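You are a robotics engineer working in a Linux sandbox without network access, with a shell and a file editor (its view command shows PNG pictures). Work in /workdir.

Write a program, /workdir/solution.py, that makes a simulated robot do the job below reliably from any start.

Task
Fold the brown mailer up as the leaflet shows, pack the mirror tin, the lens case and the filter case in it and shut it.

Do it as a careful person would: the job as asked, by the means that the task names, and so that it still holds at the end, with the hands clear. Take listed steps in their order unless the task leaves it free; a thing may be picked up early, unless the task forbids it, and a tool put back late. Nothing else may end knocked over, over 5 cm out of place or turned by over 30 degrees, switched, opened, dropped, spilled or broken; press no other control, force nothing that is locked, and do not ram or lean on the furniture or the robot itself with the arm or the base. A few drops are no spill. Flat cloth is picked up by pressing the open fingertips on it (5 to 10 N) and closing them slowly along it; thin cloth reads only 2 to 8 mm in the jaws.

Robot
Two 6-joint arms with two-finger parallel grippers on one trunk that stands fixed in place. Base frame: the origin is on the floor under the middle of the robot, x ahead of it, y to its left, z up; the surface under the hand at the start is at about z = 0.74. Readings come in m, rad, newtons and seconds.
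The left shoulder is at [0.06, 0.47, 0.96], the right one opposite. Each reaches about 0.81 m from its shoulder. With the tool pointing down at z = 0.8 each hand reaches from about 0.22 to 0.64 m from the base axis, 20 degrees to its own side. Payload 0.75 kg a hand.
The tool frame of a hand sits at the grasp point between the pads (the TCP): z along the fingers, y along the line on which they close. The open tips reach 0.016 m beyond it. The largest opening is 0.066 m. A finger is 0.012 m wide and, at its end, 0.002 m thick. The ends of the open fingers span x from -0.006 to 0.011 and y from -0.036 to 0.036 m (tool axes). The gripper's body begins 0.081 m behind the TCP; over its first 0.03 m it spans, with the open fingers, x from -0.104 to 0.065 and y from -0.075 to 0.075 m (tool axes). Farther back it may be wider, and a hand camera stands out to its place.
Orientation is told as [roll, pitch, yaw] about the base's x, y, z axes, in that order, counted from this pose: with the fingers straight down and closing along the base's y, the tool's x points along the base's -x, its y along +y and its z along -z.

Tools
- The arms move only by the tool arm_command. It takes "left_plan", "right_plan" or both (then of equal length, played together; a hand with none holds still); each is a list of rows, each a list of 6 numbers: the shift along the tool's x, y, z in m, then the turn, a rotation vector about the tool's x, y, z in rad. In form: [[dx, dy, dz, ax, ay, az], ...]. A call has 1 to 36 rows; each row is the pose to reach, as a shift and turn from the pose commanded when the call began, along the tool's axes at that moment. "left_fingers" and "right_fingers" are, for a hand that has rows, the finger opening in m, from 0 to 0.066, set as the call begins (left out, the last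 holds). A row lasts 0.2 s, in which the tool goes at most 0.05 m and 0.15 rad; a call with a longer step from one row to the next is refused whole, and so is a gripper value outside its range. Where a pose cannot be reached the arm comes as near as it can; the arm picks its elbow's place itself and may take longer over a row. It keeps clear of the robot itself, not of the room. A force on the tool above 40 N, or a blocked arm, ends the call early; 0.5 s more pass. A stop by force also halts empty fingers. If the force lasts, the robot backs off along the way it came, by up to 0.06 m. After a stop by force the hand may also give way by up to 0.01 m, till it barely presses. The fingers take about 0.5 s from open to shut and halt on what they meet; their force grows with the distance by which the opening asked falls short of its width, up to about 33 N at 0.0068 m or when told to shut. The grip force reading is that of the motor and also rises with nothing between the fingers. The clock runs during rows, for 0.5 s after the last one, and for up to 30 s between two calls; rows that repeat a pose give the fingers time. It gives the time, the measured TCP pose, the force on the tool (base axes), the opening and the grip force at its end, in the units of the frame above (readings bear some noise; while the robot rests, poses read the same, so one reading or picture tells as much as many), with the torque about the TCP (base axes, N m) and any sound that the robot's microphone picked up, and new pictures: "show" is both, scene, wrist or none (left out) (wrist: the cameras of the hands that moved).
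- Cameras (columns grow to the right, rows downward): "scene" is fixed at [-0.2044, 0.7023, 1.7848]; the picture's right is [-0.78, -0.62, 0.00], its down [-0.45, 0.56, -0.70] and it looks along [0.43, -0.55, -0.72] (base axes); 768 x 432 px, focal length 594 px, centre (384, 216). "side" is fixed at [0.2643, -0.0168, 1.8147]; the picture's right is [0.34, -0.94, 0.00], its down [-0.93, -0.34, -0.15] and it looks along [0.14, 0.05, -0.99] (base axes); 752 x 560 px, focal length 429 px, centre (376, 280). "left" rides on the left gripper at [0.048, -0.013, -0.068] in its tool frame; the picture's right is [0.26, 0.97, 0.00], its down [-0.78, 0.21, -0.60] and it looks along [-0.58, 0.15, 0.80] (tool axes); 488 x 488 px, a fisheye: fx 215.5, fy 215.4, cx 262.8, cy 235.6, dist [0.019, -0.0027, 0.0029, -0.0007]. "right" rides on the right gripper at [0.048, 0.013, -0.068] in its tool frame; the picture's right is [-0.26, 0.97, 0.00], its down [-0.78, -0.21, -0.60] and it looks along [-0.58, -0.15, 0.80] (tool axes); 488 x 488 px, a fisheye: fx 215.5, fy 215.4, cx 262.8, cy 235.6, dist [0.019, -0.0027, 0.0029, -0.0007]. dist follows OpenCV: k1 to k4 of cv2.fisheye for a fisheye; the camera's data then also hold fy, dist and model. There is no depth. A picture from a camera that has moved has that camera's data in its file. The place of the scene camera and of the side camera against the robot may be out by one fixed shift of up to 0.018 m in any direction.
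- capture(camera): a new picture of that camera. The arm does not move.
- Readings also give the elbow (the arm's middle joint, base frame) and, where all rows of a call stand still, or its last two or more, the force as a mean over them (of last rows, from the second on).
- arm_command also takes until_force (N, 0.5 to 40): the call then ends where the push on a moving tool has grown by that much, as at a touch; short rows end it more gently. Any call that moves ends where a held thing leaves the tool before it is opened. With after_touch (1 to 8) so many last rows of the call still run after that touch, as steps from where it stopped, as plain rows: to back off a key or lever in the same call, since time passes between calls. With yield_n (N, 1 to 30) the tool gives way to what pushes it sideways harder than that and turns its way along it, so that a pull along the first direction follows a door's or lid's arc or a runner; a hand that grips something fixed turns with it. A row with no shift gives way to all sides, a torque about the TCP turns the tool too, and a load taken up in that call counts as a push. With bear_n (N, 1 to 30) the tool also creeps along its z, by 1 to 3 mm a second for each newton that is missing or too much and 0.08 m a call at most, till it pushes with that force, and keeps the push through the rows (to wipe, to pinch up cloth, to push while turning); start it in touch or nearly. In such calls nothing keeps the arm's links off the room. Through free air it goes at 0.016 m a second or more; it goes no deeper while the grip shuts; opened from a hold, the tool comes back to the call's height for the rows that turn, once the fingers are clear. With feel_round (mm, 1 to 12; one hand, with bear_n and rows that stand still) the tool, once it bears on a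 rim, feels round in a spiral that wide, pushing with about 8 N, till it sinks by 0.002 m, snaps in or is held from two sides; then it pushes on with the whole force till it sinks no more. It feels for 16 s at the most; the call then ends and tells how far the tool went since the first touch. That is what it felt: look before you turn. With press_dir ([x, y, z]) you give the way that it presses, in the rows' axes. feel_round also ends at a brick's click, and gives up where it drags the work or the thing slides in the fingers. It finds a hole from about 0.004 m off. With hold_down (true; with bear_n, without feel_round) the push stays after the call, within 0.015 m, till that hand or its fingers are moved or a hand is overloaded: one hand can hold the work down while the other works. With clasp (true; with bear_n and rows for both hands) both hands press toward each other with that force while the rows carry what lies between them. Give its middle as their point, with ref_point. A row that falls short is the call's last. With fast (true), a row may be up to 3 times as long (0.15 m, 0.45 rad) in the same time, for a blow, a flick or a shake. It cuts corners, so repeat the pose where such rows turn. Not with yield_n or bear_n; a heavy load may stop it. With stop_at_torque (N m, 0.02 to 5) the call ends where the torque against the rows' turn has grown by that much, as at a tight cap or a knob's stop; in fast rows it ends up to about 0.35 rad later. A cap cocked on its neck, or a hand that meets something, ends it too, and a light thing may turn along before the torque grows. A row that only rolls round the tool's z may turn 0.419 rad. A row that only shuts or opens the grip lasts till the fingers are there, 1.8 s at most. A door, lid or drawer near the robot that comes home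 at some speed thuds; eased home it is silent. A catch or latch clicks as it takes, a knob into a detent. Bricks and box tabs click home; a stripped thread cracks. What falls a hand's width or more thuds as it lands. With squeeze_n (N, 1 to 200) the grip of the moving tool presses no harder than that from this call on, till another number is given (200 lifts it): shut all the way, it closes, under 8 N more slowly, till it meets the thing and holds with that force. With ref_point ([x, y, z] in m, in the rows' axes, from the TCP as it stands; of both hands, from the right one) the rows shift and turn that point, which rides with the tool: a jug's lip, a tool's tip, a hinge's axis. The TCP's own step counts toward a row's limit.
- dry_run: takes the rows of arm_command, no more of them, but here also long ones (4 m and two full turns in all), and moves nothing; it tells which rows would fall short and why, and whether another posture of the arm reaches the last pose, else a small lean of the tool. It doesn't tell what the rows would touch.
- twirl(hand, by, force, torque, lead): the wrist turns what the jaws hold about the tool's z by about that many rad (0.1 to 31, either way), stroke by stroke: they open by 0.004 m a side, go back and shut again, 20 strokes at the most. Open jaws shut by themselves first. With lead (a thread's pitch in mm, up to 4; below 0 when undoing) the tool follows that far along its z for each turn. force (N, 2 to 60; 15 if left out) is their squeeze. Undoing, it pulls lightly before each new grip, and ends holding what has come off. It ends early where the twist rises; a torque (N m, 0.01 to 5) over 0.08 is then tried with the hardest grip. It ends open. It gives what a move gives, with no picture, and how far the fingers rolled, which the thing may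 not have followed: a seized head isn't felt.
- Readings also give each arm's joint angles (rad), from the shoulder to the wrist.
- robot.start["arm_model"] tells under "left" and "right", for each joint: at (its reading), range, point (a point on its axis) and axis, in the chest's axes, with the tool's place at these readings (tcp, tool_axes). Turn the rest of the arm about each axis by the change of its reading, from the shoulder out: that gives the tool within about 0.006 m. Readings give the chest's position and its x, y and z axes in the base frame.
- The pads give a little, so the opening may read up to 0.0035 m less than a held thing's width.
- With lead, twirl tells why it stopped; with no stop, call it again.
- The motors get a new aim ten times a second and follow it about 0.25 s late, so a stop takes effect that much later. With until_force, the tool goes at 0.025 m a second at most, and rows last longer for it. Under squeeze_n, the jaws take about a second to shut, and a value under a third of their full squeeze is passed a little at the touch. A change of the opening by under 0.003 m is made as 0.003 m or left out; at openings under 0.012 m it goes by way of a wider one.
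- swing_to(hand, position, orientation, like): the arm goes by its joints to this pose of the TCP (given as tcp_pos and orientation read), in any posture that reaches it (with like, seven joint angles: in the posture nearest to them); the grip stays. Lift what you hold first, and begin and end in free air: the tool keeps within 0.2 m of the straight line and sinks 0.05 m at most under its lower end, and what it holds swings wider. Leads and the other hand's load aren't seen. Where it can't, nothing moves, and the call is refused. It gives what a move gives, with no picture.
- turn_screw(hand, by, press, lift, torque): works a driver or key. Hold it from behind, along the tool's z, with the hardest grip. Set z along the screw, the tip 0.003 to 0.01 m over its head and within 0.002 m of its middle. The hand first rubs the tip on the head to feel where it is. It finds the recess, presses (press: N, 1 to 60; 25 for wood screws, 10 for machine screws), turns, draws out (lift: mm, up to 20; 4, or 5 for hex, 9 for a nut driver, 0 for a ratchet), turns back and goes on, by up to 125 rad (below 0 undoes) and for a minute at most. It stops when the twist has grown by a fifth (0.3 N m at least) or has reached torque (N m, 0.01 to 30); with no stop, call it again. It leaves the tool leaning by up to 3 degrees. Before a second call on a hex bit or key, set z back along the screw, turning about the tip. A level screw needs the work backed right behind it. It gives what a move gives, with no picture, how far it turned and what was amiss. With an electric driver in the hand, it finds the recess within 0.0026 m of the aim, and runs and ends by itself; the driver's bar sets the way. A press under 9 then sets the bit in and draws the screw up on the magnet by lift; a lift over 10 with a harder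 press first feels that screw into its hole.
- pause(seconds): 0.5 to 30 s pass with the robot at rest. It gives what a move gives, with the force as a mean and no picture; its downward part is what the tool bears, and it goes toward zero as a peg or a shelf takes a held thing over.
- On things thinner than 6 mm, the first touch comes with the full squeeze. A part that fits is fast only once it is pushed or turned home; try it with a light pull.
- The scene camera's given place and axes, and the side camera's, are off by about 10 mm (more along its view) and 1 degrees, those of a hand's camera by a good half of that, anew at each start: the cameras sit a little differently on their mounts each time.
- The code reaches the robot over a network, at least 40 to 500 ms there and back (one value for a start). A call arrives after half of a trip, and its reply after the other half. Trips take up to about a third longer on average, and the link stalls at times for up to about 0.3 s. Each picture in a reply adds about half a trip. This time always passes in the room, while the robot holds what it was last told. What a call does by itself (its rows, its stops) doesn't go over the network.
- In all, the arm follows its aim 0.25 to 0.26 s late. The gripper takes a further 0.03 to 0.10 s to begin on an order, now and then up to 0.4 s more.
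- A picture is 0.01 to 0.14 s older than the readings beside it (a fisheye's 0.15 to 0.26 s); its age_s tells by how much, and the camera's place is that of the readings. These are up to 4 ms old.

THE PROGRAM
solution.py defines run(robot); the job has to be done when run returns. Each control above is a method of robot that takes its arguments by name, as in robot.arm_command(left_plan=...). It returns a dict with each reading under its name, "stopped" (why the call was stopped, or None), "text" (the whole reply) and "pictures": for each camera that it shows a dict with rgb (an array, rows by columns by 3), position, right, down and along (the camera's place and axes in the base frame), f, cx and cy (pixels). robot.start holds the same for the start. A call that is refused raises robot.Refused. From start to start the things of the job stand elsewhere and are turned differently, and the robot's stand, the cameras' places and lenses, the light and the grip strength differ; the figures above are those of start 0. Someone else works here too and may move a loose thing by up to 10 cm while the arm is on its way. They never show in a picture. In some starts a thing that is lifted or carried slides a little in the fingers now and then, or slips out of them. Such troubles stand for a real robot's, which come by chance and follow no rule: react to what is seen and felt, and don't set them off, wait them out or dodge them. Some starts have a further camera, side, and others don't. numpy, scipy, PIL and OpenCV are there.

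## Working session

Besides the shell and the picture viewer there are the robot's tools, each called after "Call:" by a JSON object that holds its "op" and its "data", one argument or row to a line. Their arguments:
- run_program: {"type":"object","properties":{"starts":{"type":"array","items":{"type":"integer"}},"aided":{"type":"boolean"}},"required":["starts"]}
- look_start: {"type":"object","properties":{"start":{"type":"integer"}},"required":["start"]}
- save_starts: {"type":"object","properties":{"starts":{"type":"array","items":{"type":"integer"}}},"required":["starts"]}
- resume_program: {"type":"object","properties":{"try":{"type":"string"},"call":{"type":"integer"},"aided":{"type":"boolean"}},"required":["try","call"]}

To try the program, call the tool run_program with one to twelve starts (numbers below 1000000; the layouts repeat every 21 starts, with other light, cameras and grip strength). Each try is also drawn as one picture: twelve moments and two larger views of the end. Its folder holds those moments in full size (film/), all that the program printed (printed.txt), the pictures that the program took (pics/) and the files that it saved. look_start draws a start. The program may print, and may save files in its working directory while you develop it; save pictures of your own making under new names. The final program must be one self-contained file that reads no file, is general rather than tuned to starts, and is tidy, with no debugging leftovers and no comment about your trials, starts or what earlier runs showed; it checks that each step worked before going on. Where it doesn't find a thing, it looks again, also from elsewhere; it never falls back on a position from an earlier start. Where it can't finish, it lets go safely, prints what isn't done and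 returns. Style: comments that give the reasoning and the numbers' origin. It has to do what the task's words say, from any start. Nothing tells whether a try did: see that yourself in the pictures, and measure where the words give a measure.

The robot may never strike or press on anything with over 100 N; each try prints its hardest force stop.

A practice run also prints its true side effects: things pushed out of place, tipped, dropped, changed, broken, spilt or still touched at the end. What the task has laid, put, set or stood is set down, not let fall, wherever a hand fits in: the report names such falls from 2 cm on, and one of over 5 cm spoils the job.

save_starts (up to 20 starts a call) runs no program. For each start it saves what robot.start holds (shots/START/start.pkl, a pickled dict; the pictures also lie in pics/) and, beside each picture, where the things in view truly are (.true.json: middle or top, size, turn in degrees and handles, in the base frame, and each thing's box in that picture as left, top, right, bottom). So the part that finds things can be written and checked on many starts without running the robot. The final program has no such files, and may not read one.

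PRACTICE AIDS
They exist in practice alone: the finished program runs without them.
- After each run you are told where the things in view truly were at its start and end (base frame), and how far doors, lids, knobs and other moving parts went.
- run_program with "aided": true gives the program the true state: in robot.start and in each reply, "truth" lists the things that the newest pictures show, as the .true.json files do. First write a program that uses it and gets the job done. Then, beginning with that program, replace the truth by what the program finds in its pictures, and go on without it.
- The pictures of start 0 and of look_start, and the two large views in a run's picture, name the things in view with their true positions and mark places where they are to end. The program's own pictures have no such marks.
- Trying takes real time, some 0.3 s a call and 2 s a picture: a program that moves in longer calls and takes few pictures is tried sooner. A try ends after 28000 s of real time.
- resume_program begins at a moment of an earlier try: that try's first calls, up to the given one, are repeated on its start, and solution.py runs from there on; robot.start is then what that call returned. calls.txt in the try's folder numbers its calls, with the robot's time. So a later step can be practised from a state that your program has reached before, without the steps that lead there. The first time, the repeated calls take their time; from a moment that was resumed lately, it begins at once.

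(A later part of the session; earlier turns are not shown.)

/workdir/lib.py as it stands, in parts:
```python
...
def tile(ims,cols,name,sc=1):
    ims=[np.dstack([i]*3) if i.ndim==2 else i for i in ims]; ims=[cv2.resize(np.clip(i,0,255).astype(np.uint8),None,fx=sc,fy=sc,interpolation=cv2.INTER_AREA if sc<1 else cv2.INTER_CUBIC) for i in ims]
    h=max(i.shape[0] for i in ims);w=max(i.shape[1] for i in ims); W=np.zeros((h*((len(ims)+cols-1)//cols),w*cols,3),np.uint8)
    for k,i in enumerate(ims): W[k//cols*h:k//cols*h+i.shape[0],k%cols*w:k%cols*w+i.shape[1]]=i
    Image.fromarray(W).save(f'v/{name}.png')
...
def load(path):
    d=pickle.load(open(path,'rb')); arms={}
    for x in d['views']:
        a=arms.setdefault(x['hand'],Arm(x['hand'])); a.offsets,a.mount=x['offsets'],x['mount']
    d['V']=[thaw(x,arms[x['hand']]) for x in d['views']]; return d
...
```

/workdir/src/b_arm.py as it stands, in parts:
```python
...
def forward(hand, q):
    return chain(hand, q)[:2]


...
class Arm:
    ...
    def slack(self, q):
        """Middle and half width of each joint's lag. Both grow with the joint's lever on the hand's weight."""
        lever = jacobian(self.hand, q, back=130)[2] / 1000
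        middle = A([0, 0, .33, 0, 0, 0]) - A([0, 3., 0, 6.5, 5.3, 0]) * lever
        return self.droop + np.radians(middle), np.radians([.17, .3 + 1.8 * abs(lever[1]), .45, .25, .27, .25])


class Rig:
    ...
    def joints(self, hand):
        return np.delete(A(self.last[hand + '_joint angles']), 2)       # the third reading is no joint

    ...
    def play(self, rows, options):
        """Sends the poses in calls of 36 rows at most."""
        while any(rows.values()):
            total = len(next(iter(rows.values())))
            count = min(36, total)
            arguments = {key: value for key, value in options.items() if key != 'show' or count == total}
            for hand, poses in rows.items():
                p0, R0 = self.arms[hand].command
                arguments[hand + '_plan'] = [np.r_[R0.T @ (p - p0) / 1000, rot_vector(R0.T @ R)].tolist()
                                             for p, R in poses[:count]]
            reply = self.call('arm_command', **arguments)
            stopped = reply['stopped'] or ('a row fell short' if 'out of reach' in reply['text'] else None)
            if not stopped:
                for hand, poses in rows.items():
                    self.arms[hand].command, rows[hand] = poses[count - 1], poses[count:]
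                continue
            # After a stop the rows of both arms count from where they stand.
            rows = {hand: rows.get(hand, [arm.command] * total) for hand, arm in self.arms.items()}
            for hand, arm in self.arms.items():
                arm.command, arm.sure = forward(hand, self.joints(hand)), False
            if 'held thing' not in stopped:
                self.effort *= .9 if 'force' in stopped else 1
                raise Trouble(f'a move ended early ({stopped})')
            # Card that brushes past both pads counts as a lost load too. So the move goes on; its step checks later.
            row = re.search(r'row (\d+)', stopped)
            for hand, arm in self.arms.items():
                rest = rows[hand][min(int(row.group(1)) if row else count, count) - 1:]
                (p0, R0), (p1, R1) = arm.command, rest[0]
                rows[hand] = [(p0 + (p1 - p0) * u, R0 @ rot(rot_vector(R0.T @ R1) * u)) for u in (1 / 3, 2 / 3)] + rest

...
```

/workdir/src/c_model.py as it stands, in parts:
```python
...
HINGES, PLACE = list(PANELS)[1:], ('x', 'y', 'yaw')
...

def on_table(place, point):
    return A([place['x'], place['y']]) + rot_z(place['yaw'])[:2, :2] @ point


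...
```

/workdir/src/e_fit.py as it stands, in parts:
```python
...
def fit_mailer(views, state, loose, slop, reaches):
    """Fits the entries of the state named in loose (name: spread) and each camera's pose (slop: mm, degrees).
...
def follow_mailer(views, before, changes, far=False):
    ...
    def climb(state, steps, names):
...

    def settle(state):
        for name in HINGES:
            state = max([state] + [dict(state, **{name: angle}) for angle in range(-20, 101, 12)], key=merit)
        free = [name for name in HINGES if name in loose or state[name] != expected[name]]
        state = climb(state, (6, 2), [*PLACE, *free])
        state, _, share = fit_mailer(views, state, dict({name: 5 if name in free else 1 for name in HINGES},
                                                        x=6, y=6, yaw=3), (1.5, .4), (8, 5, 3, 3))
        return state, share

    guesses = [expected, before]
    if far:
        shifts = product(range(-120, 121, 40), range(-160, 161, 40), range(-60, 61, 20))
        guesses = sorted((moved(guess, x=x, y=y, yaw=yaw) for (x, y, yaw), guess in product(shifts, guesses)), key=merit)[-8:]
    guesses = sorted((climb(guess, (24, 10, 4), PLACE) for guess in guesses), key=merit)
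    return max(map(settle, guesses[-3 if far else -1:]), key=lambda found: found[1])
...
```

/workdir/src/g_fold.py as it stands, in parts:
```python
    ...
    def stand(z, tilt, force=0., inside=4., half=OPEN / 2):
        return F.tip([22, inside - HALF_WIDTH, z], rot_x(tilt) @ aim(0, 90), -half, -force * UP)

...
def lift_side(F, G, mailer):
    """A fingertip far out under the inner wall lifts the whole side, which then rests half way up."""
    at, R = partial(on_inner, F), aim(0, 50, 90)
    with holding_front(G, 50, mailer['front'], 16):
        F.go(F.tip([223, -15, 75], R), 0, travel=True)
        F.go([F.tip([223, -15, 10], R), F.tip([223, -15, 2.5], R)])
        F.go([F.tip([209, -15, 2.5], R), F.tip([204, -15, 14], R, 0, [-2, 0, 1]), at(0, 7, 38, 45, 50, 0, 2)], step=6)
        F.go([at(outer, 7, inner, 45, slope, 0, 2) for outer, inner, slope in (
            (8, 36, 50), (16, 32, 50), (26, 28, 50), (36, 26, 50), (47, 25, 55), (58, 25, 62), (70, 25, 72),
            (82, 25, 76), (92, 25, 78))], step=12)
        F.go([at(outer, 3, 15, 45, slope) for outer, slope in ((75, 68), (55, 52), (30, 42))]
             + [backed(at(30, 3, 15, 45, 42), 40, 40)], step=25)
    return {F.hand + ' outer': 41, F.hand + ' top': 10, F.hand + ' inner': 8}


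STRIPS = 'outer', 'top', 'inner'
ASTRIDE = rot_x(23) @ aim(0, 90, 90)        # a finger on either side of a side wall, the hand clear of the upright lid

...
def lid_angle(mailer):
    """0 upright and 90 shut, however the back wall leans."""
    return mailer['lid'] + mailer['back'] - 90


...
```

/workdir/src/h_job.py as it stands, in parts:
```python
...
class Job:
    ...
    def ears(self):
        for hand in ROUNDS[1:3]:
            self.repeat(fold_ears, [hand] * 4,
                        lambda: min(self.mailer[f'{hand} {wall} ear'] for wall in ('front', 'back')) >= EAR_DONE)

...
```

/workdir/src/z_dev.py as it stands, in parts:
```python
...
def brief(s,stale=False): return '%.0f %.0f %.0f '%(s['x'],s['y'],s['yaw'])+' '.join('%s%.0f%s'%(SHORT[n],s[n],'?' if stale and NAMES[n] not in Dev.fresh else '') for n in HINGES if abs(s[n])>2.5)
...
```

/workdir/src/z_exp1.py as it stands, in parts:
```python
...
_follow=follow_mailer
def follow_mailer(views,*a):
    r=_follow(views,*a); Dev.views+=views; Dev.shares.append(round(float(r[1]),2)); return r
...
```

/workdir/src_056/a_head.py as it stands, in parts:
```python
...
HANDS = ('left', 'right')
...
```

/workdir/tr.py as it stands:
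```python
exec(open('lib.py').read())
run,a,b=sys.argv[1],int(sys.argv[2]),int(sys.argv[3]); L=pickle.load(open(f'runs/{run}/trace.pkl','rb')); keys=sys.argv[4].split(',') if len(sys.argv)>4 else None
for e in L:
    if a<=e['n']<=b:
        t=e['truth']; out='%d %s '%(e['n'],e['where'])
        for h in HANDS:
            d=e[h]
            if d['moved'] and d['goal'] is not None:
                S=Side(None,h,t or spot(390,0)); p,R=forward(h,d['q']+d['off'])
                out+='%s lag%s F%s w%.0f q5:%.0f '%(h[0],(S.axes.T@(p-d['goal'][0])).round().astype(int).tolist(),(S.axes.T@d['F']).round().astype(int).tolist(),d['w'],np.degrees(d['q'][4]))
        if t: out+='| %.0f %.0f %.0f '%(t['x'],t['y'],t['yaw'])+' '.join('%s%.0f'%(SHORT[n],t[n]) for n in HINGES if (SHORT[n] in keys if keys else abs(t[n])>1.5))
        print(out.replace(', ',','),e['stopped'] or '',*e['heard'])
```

```bash
cd /workdir && cat > x1.py <<'E'
exec(open('lib.py').read())
ims=[]
for p,h in (('057_start1/look_323','right'),('057_start6/look_266','right'),('057_start7/look_349','left'),('054_start3/look_249',None),('057_start4/look_394','left'),('057_start1/look_295','right')):
    d=load(f'runs/{p}.pkl'); print(p,d['step'],brief(d['truth']))
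    for v in d['V'][:2]:
        if h is None: h={'r':'right','l':'left'}[d['step'][-1]]
        if v.arm.hand==h: ims.append(v.lens['rgb'][40:330,90:430])
tile(ims,3,'a',1.5)
E
python3 x1.py
```

```text
057_start1/look_323 roll_side r 397 25 -83 f91 b81 l-3 lfe95 lbe90 lo5 rfe90 rbe90 rw-13 ro90 rt74 ri105
057_start6/look_266 roll_side r 393 6 -87 f84 b82 lfe92 lbe88 rfe89 rbe89 rw-16 ro90 rt76 ri103
057_start7/look_349 roll_side l 394 -4 -86 f88 b89 l-5 lfe89 lbe89 lo90 lt78 li101 rfe89 rbe89 rw-8 ro90 rt80 ri100
054_start3/look_249 roll_side right 350 -85 -95 f83 b73 l6 lfe96 lbe96 rfe90 rbe87 rw15 ro51 rt32 ri72Traceback (most recent call last):
  File "/workdir/x1.py", line 6, in <module>
    if h is None: h={'r':'right','l':'left'}[d['step'][-1]]
                    ~~~~~~~~~~~~~~~~~~~~~~~~^^^^^^^^^^^^^^^
KeyError: 't'
```

View /workdir/v/a.png

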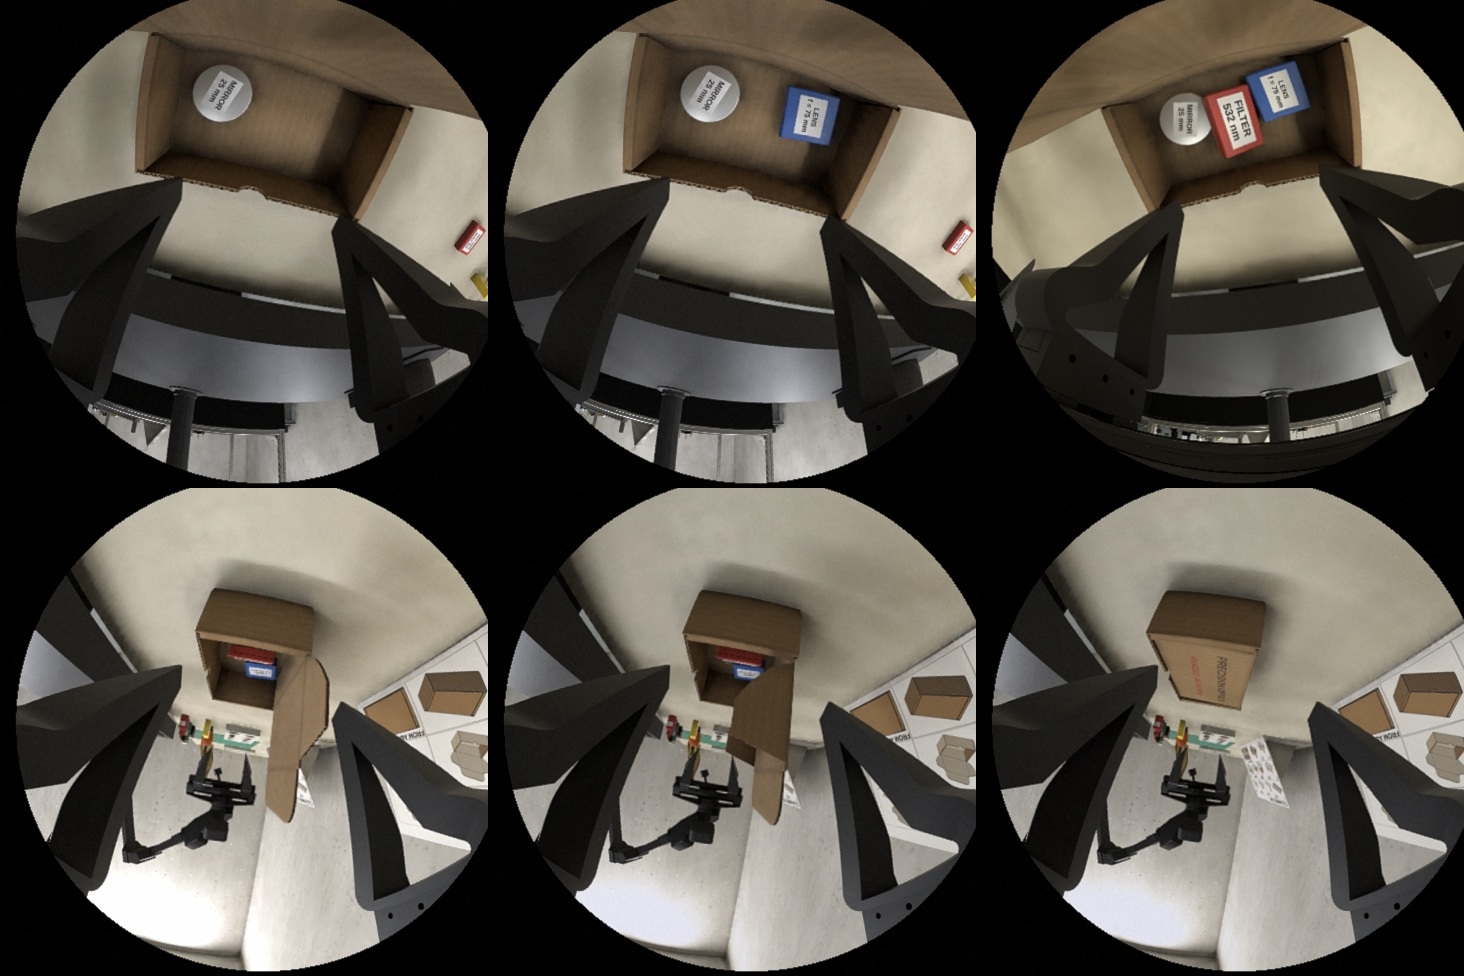

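```bash
cd /workdir && sed -i "s/h={'r':'right','l':'left'}\[d\['step'\]\[-1\]\]/h='right'/" x1.py && python3 x1.py
```

```text
057_start1/look_323 roll_side r 397 25 -83 f91 b81 l-3 lfe95 lbe90 lo5 rfe90 rbe90 rw-13 ro90 rt74 ri105
057_start6/look_266 roll_side r 393 6 -87 f84 b82 lfe92 lbe88 rfe89 rbe89 rw-16 ro90 rt76 ri103
057_start7/look_349 roll_side l 394 -4 -86 f88 b89 l-5 lfe89 lbe89 lo90 lt78 li101 rfe89 rbe89 rw-8 ro90 rt80 ri100
054_start3/look_249 roll_side right 350 -85 -95 f83 b73 l6 lfe96 lbe96 rfe90 rbe87 rw15 ro51 rt32 ri72
057_start4/look_394 roll_side l 385 -10 -90 f89 b89 lfe89 lbe89 lo90 lt80 li99 rfe90 rbe90 rw-16 ro90 rt78 ri101
057_start1/look_295 lift_side r 393 12 -87 f90 b78 l-3 lfe95 lbe88 rfe95 rbe94 rw-13 ro38 rt12 ri5
```

View /workdir/v/a.png

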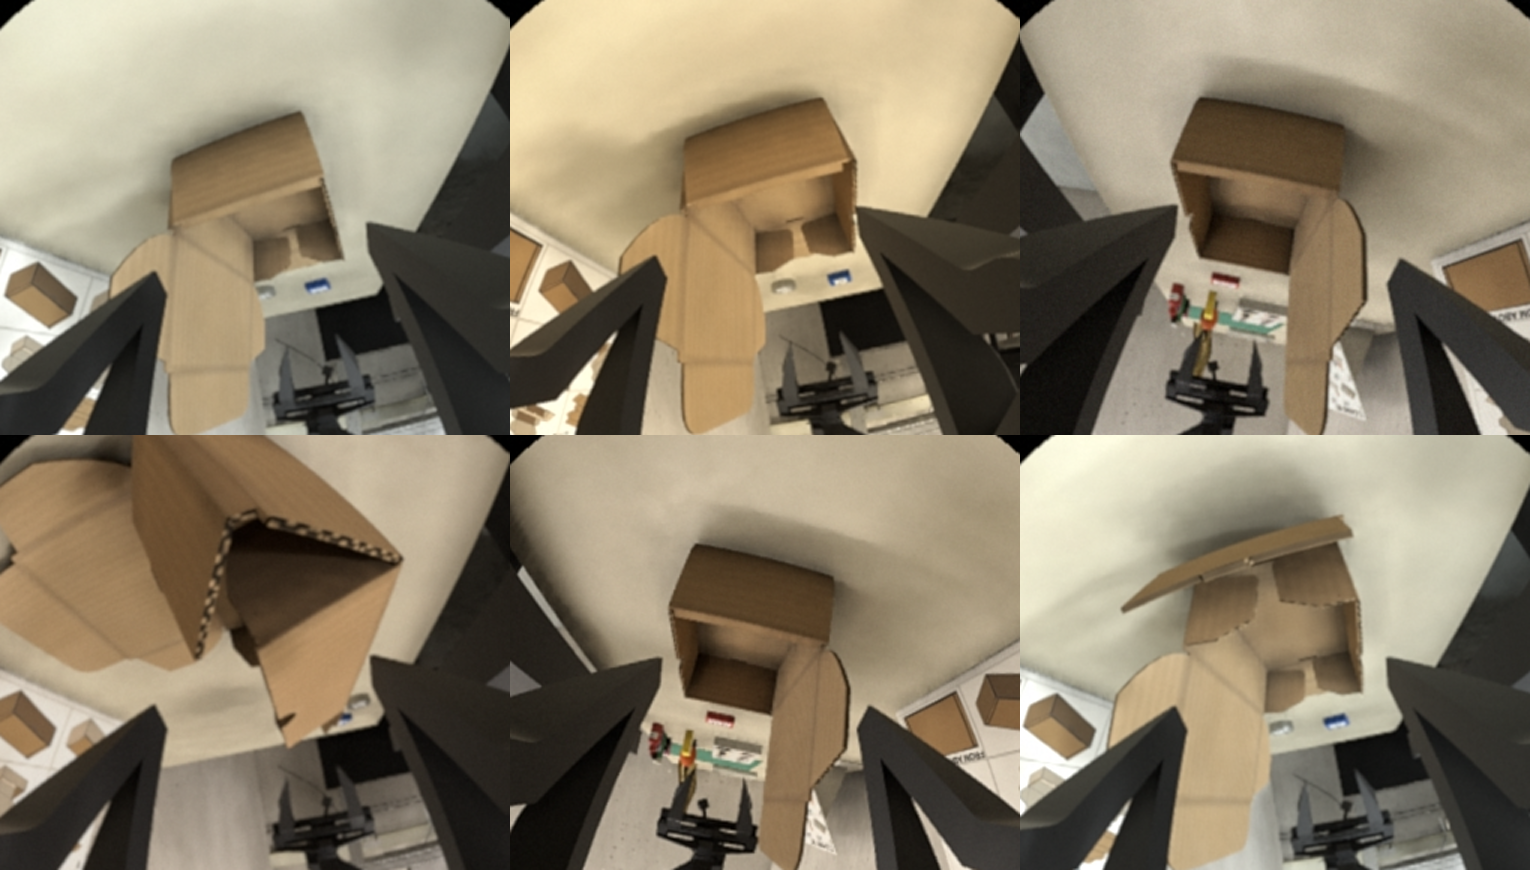

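```bash
cd /workdir && cp -r src src_057 && python3 - <<'E'
import re
def sub(f,a,b,n=1):
    s=open(f).read(); assert s.count(a)>=1,(f,a); open(f,'w').write(s.replace(a,b) if n==0 else s.replace(a,b,n))
# 1 command after a stop
sub('src/b_arm.py',"""            # After a stop the rows of both arms count from where they stand.
            rows = {hand: rows.get(hand, [arm.command] * total) for hand, arm in self.arms.items()}
            for hand, arm in self.arms.items():
                arm.command, arm.sure = forward(hand, self.joints(hand)), False
""","""            # After a stop the rows of both arms count from where they stand, less most of their sag.
            rows = {hand: rows.get(hand, [arm.command] * total) for hand, arm in self.arms.items()}
            for hand, arm in self.arms.items():
                q = self.joints(hand)
                arm.command, arm.sure = forward(hand, q - .7 * arm.slack(q)[0]), False
""")
# model: side wall states
sub('src/c_model.py',"""def on_table(place, point):""","""# The angles at which a side wall's three strips come to rest: half way up, sprung open after rolling, and locked.
STRIPS = 'outer', 'top', 'inner'
HALF_UP, SPRUNG, LOCKED = (41, 10, 8), (50, 32, 72), (90, 90, 90, 90, 90)


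def side_wall(hand, angles):
    \"\"\"A locked wall holds its two ears square as well.\"\"\"
    return {f'{hand} {name}': angle for name, angle in zip((*STRIPS, 'front ear', 'back ear'), angles)}


def on_table(place, point):""")
sub('src/e_fit.py',"""    def settle(state):
        for name in HINGES:
            state = max([state] + [dict(state, **{name: angle}) for angle in range(-20, 101, 12)], key=merit)
        free = [name for name in HINGES if name in loose or state[name] != expected[name]]
        state = climb(state, (6, 2), [*PLACE, *free])
        state, _, share = fit_mailer(views, state, dict({name: 5 if name in free else 1 for name in HINGES},
                                                        x=6, y=6, yaw=3), (1.5, .4), (8, 5, 3, 3))
        return state, share
""","""    def settle(state):
        hinges = HINGES
        for hand in HANDS:      # a side wall's three creases change together
            state = max([state] + [dict(state, **side_wall(hand, angles)) for angles in (HALF_UP, SPRUNG, LOCKED)], key=merit)
            if state[hand + ' outer'] == LOCKED[0]:
                hinges = [name for name in hinges if name not in side_wall(hand, LOCKED)]
        for name in hinges:
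            state = max([state] + [dict(state, **{name: angle}) for angle in range(-20, 101, 12)], key=merit)
        free = [name for name in hinges if name in loose or state[name] != expected[name]]
        state = climb(state, (6, 2), [*PLACE, *free])
        state, _, share = fit_mailer(views, state, dict({name: 5 if name in free else 1 for name in hinges},
                                                        x=6, y=6, yaw=3), (1.5, .4), (8, 5, 3, 3))
        return state, share
""")
sub('src/g_fold.py',"""STRIPS = 'outer', 'top', 'inner'
ASTRIDE""","ASTRIDE")
sub('src/g_fold.py',"return {F.hand + ' outer': 41, F.hand + ' top': 10, F.hand + ' inner': 8}","return side_wall(F.hand, HALF_UP)")
E
cat > x2.py <<'E'
exec(open('lib.py').read())
def snap(s):
    s=dict(s)
    for h in HANDS:
        if s[h+' outer']>80: s.update(side_wall(h,LOCKED))
    return s
for p,h in (('057_start1/look_323','right'),('057_start6/look_266','right'),('057_start7/look_349','left'),('057_start4/look_300','right'),('057_start4/look_394','left'),('057_start1/look_295','right'),('057_start4/look_272','right'),('057_start7/look_321','left')):
    d=load(f'runs/{p}.pkl'); t=d['truth']; print(p,d['step'],brief(t))
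    for nm,ch in (('sprung',side_wall(h,SPRUNG)),('locked',side_wall(h,LOCKED)),('none',{})):
        m,sh=_follow(d['V'][:2],snap(d['before']),ch); print('   ',nm,'%.2f'%sh,brief(m))
E
python3 x2.py
```

```text
057_start1/look_323 roll_side r 397 25 -83 f91 b81 l-3 lfe95 lbe90 lo5 rfe90 rbe90 rw-13 ro90 rt74 ri105Traceback (most recent call last):
  File "/workdir/x2.py", line 10, in <module>
    m,sh=_follow(d['V'][:2],snap(d['before']),ch); print('   ',nm,'%.2f'%sh,brief(m))
         ^^^^^^^
NameError: name '_follow' is not defined
```

```bash
cd /workdir && sed -i 's/_follow(/follow_mailer(/' x2.py && time python3 x2.py
```

```text
057_start1/look_323 roll_side r 397 25 -83 f91 b81 l-3 lfe95 lbe90 lo5 rfe90 rbe90 rw-13 ro90 rt74 ri105
    sprung 0.96 401 22 -83 f92 b81 lfe97 lbe97 lo3 li3 rfe90 rbe90 rw-16 ro90 rt90 ri90
    locked 0.96 401 22 -83 f92 b81 lfe97 lbe97 lo3 li3 rfe90 rbe90 rw-16 ro90 rt90 ri90
    none 0.96 401 22 -83 f92 b81 lfe97 lbe97 lo3 li3 rfe90 rbe90 rw-16 ro90 rt90 ri90
057_start6/look_266 roll_side r 393 6 -87 f84 b82 lfe92 lbe88 rfe89 rbe89 rw-16 ro90 rt76 ri103
    sprung 0.98 392 8 -88 f86 b82 lfe94 lbe94 rfe93 rbe94 rw-17 ro101 rt32 ri72
    locked 0.97 392 8 -88 f86 b82 lfe94 lbe95 rfe90 rbe90 rw-17 ro90 rt90 ri90
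    none 0.98 392 8 -88 f86 b82 lfe94 lbe94 rfe93 rbe94 rw-17 ro101 rt34 ri72
057_start7/look_349 roll_side l 394 -4 -86 f88 b89 l-5 lfe89 lbe89 lo90 lt78 li101 rfe89 rbe89 rw-8 ro90 rt80 ri100
    sprung 0.98 394 -4 -86 f91 b87 l-3 lfe94 lbe95 lo103 lt32 li72 rfe90 rbe90 rw-10 ro90 rt90 ri90
    locked 0.97 394 -4 -86 f90 b88 l-3 lfe90 lbe90 lo90 lt90 li90 rfe90 rbe90 rw-11 ro90 rt90 ri90
    none 0.97 394 -4 -86 f90 b88 l-3 lfe90 lbe90 lo90 lt90 li90 rfe90 rbe90 rw-11 ro90 rt90 ri90
057_start4/look_300 roll_side r 392 4 -87 f87 b82 lfe96 lbe90 rfe90 rbe90 rw-16 ro90 rt74 ri105
    sprung 0.98 393 2 -87 f88 b82 l-4 t3 lfe94 lbe94 rfe96 rbe96 rw-15 ro102 rt32 ri72
    locked 0.97 393 2 -87 f88 b82 l-3 t4 lfe94 lbe94 rfe90 rbe90 rw-15 ro90 rt90 ri90
    none 0.98 393 2 -87 f88 b82 l-4 t3 lfe94 lbe94 rfe96 rbe96 rw-15 ro101 rt34 ri72
057_start4/look_394 roll_side l 385 -10 -90 f89 b89 lfe89 lbe89 lo90 lt80 li99 rfe90 rbe90 rw-16 ro90 rt78 ri101
    sprung 0.98 387 -12 -89 f92 b88 lfe94 lbe94 lo102 lt33 li72 rfe90 rbe90 rw-16 ro90 rt90 ri90
    locked 0.99 387 -12 -89 f91 b88 lfe90 lbe90 lo90 lt90 li90 rfe90 rbe90 rw-16 ro90 rt90 ri90
    none 0.99 387 -12 -89 f91 b88 lfe90 lbe90 lo90 lt90 li90 rfe90 rbe90 rw-16 ro90 rt90 ri90
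057_start1/look_295 lift_side r 393 12 -87 f90 b78 l-3 lfe95 lbe88 rfe95 rbe94 rw-13 ro38 rt12 ri5
    sprung 0.89 398 9 -87 f92 b78 l-3 lfe97 lbe98 rfe96 rbe96 rw-15 ro47 rt-10 ri4
    locked 0.85 398 9 -87 f92 b78 l-4 lfe97 lbe98 rfe50 rbe30 rw-15 ro47 rt-19 ri14
    none 0.96 398 9 -87 f92 b78 l-4 lfe97 lbe98 rfe96 rbe96 rw-15 ro38 rt19 ri-3
057_start4/look_272 lift_side r 396 3 -86 f89 b78 l-3 lfe95 lbe89 rfe96 rbe95 rw-16 ro40 rt4 ri17
    sprung 0.99 397 1 -86 f91 b78 l-3 t3 lfe94 lbe94 rfe96 rbe96 rw-14 ro41 rt11 ri8
    locked 0.99 397 1 -86 f91 b78 l-3 t3 lfe94 lbe94 rfe90 rbe90 rw-14 ro41 rt11 ri8
    none 0.99 397 1 -86 f91 b78 l-3 t3 lfe94 lbe94 rfe96 rbe96 rw-14 ro41 rt14 ri5
057_start7/look_321 lift_side l 402 1 -86 f89 b88 l-5 lfe89 lbe90 lo39 lt16 li6 rfe90 rbe89 rw-8 ro90 rt79 ri100
    sprung 0.98 402 1 -87 f92 b89 l-5 lfe94 lbe95 lo41 lt10 li9 rfe90 rbe90 rw-10 ro90 rt90 ri90
    locked 0.98 402 1 -87 f92 b89 l-5 lfe90 lbe90 lo41 lt10 li9 rfe90 rbe90 rw-10 ro90 rt90 ri90
    none 0.98 402 1 -87 f92 b89 l-5 lfe94 lbe95 lo41 lt11 li8 rfe90 rbe90 rw-10 ro90 rt90 ri90
real	0m13.281s
user	0m12.862s
sys	0m0.183s
```

```bash
cd /workdir && python3 - <<'E'
def sub(f,a,b,n=1):
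    s=open(f).read(); assert s.count(a)>=1,(f,a); open(f,'w').write(s.replace(a,b) if n==0 else s.replace(a,b,n))
sub('src/e_fit.py',"""        hinges = HINGES
        for hand in HANDS:      # a side wall's three creases change together
            state = max([state] + [dict(state, **side_wall(hand, angles)) for angles in (HALF_UP, SPRUNG, LOCKED)], key=merit)
            if state[hand + ' outer'] == LOCKED[0]:
                hinges = [name for name in hinges if name not in side_wall(hand, LOCKED)]
        for name in hinges:
            state = max([state] + [dict(state, **{name: angle}) for angle in range(-20, 101, 12)], key=merit)
        free = [name for name in hinges if name in loose or state[name] != expected[name]]
        state = climb(state, (6, 2), [*PLACE, *free])
        state, _, share = fit_mailer(views, state, dict({name: 5 if name in free else 1 for name in hinges},
                                                        x=6, y=6, yaw=3), (1.5, .4), (8, 5, 3, 3))
""","""        for options in [[side_wall(hand, angles) for angles in (HALF_UP, SPRUNG, LOCKED)] for hand in HANDS] + [
                [{name: angle} for angle in range(-20, 101, 12)] for name in HINGES]:
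            state = max([state] + [dict(state, **option) for option in options], key=merit)
        # An outer wall stands only if the inner one is hooked over the ears.
        held = {name: angle for hand in HANDS if state[hand + ' outer'] > 75 for name, angle in side_wall(hand, LOCKED).items()}
        spreads = {name: 5 if name in loose or state[name] != expected[name] else 1 for name in HINGES if name not in held}
        state = climb(dict(state, **held), (6, 2), [*PLACE, *(name for name in spreads if spreads[name] > 1)])
        state, _, share = fit_mailer(views, state, dict(spreads, x=6, y=6, yaw=3), (1.5, .4), (8, 5, 3, 3))
""")
E
python3 x2.py | grep -v none | head -16; python3 tr.py 057_start1 225 238 rt,ri,ro; python3 tr.py 057_start7 340 358 lo,lt,li
```

```text
057_start1/look_323 roll_side r 397 25 -83 f91 b81 l-3 lfe95 lbe90 lo5 rfe90 rbe90 rw-13 ro90 rt74 ri105
    sprung 0.96 401 22 -83 f92 b81 lfe97 lbe97 lo3 li3 rfe90 rbe90 rw-16 ro90 rt90 ri90
    locked 0.96 401 22 -83 f92 b81 lfe97 lbe97 lo3 li3 rfe90 rbe90 rw-16 ro90 rt90 ri90
057_start6/look_266 roll_side r 393 6 -87 f84 b82 lfe92 lbe88 rfe89 rbe89 rw-16 ro90 rt76 ri103
    sprung 0.97 392 8 -88 f86 b82 lfe94 lbe95 rfe90 rbe90 rw-17 ro90 rt90 ri90
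    locked 0.97 392 8 -88 f86 b82 lfe94 lbe95 rfe90 rbe90 rw-17 ro90 rt90 ri90
057_start7/look_349 roll_side l 394 -4 -86 f88 b89 l-5 lfe89 lbe89 lo90 lt78 li101 rfe89 rbe89 rw-8 ro90 rt80 ri100
    sprung 0.97 394 -4 -86 f90 b88 l-3 lfe90 lbe90 lo90 lt90 li90 rfe90 rbe90 rw-11 ro90 rt90 ri90
    locked 0.97 394 -4 -86 f90 b88 l-3 lfe90 lbe90 lo90 lt90 li90 rfe90 rbe90 rw-11 ro90 rt90 ri90
057_start4/look_300 roll_side r 392 4 -87 f87 b82 lfe96 lbe90 rfe90 rbe90 rw-16 ro90 rt74 ri105
    sprung 0.97 393 2 -87 f88 b82 l-3 t4 lfe94 lbe94 rfe90 rbe90 rw-15 ro90 rt90 ri90
    locked 0.97 393 2 -87 f88 b82 l-3 t4 lfe94 lbe94 rfe90 rbe90 rw-15 ro90 rt90 ri90
057_start4/look_394 roll_side l 385 -10 -90 f89 b89 lfe89 lbe89 lo90 lt80 li99 rfe90 rbe90 rw-16 ro90 rt78 ri101
    sprung 0.99 387 -12 -89 f91 b88 lfe90 lbe90 lo90 lt90 li90 rfe90 rbe90 rw-16 ro90 rt90 ri90
    locked 0.99 387 -12 -89 f91 b88 lfe90 lbe90 lo90 lt90 li90 rfe90 rbe90 rw-16 ro90 rt90 ri90
057_start1/look_295 lift_side r 393 12 -87 f90 b78 l-3 lfe95 lbe88 rfe95 rbe94 rw-13 ro38 rt12 ri5
225 holding_front:1124 l lag[-1,2,4] F[2,-2,2] w30 q5:30 | 386 4 -89 ro-0 rt1 ri0 
226 holding_front:1125 l lag[0,0,3] F[3,-2,1] w30 q5:29 | 386 4 -89 ro-0 rt1 ri0 
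227 holding_front:1126 l lag[-2,0,3] F[4,-3,2] w2 q5:29 | 388 4 -89 ro-0 rt1 ri0 
228 holding_front:1127 l lag[-1,1,3] F[-2,1,24] w2 q5:29 | 388 4 -89 ro-0 rt1 ri0 
229 crease_by_edge:949 r lag[0,2,0] F[3,-4,1] w66 q5:52 | 388 4 -89 ro0 rt1 ri0 
230 crease_by_edge:950 r lag[-1,1,1] F[0,1,1] w66 q5:39 | 388 4 -89 ro0 rt1 ri0 
231 crease_by_edge:955 r lag[-2,-5,-5] F[0,1,-3] w66 q5:46 | 388 4 -89 ro0 rt-0 ri-0 
232 crease_by_edge:956 r lag[1,1,-2] F[-3,3,-2] w66 q5:49 | 388 4 -89 ro0 rt-0 ri-0 
233 holding_front:1129 l lag[-1,1,3] F[1,0,8] w2 q5:29 | 388 4 -89 ro0 rt-0 ri-0 
234 holding_front:1130 l lag[1,-3,-2] F[0,1,1] w30 q5:29 | 388 4 -89 ro0 rt-0 ri-0 
235 holding_front:1131 l lag[1,-1,-2] F[-3,3,-2] w30 q5:34 | 388 4 -89 ro0 rt-0 ri-0 
236 look:1462 l lag[-1,-1,1] F[2,-4,0] w66 q5:46 r lag[1,-1,-1] F[-2,4,-2] w66 q5:44 | 388 4 -89 ro0 rt-0 ri-0 
340 click_home:1254 l lag[4,-2,-7] F[6,-2,2] w9 q5:55 | 401 7 -86 lo90 lt72 li108 
341 click_home:1254 l lag[3,0,-5] F[6,-2,3] w9 q5:63 | 402 7 -87 lo90 lt75 li106 
342 click_home:1254 l lag[-1,2,5] F[8,-3,11] w10 q5:71 | 404 4 -88 lo90 lt76 li105 
343 click_home:1254 l lag[-5,3,15] F[10,-4,17] w11 q5:78 | 405 2 -88 lo90 lt76 li104 
344 click_home:1254 l lag[0,3,4] F[6,-2,10] w21 q5:86 | 405 1 -88 lo90 lt78 li102 
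345 click_home:1258 l lag[3,-2,-6] F[-2,2,1] w66 q5:86 | 397 -4 -86 lo90 lt78 li101 
346 click_home:1259 l lag[-1,1,-1] F[-5,3,-2] w66 q5:45 | 394 -4 -86 lo90 lt78 li101 
347 look:1462 l lag[0,-1,0] F[-1,0,1] w66 q5:47 r lag[-2,0,1] F[0,1,2] w66 q5:45 | 394 -4 -86 lo90 lt78 li101 
350 lock_side:1242 l lag[2,-2,-2] F[4,-2,1] w40 q5:52 | 394 -4 -86 lo90 lt78 li101 
351 click_home:1251 l lag[-1,1,-1] F[3,-2,2] w40 q5:46 | 394 -4 -86 lo90 lt78 li101 
352 click_home:1252 l lag[0,0,-1] F[-5,2,-1] w9 q5:45 | 394 -5 -86 lo90 lt78 li102 
353 click_home:1254 l lag[1,2,-1] F[6,-2,7] w10 q5:56 | 395 -4 -86 lo90 lt80 li100  heard: click
354 click_home:1258 l lag[0,0,-1] F[-6,3,-4] w66 q5:56 | 395 -4 -86 lo90 lt80 li99 
355 click_home:1259 l lag[0,0,-2] F[-5,3,-2] w66 q5:45 | 395 -4 -86 lo90 lt80 li99 
356 look:1462 l lag[-1,0,0] F[0,1,2] w66 q5:46 r lag[0,2,-1] F[-1,4,-2] w66 q5:44 | 395 -4 -86 lo90 lt80 li99 
```

```bash
cd /workdir && cat > x3.py <<'E'
exec(open('lib.py').read())
def snap(s):
    s=dict(s)
    for h in HANDS:
        if s[h+' outer']>80: s.update(side_wall(h,LOCKED))
    return s
ims=[]
for p in ('057_start4/look_579','057_start7/look_587','057_start7/look_593',sorted(glob.glob('runs/057_start2/look*'))[-1][5:-4]):
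    d=load(f'runs/{p}.pkl'); t=d['truth']; print(p,d['step'],brief(t))
    for ch in (dict(lid=90,tuck=89,back=90),dict(lid=80,tuck=97,back=90)):
        m,sh=follow_mailer(d['V'][:2],snap(d['before']),ch); print('   ','%.2f'%sh,brief(m),'%.1f'%lid_angle(m))
    for v in d['V'][:2]: ims.append(v.lens['rgb'][70:270,140:380])
tile(ims,4,'a',1.6)
E
python3 x3.py
```

```text
057_start4/look_579 shut_lid r 391 -5 -89 f89 b91 l82 t97 lfe90 lbe89 lw94 lo90 lt95 li84 rfe90 rbe90 rw94 ro90 rt77 ri102
    0.99 393 -6 -89 f90 b91 l83 t89 lfe90 lbe90 lw98 lo90 lt90 li90 rfe90 rbe90 rw97 ro90 rt90 ri90 84.0
    0.99 394 -6 -89 f90 b91 l83 t98 lfe90 lbe90 lw98 lo90 lt90 li90 rfe90 rbe90 rw97 ro90 rt90 ri90 83.9
057_start7/look_587 shut_lid l 395 1 -88 f89 b91 l82 t97 lfe90 lbe89 lw94 lo90 lt81 li98 rfe89 rbe90 rw95 ro90 rt95 ri84
    0.99 396 2 -88 f90 b91 l83 t89 lfe90 lbe90 lw93 lo90 lt90 li90 rfe90 rbe90 rw95 ro90 rt90 ri90 84.0
    0.99 396 2 -88 f89 b91 l83 t98 lfe90 lbe90 lw93 lo90 lt90 li90 rfe90 rbe90 rw95 ro90 rt90 ri90 84.0
057_start7/look_593 shut_lid r 395 1 -88 f89 b91 l92 t88 lfe90 lbe89 lw94 lo90 lt81 li98 rfe89 rbe90 rw94 ro90 rt95 ri84
    0.99 395 2 -88 f91 b91 l87 t89 lfe90 lbe90 lw93 lo90 lt90 li90 rfe90 rbe90 rw95 ro90 rt90 ri90 88.1
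    0.99 395 2 -88 f91 b91 l87 t98 lfe90 lbe90 lw93 lo90 lt90 li90 rfe90 rbe90 rw95 ro90 rt90 ri90 88.0
057_start2/look_507 shut_lid l 403 -13 -92 f89 b91 l92 t88 lfe90 lbe89 lw94 lo90 lt94 li85 rfe89 rbe90 rw94 ro90 rt95 ri84
    0.99 407 -16 -93 f90 b91 l87 t89 lfe90 lbe90 lw93 lo90 lt90 li90 rfe90 rbe90 rw96 ro90 rt90 ri90 88.2
    1.00 407 -16 -93 f91 b91 l87 t97 lfe90 lbe90 lw93 lo90 lt90 li90 rfe90 rbe90 rw96 ro90 rt90 ri90 88.1
```

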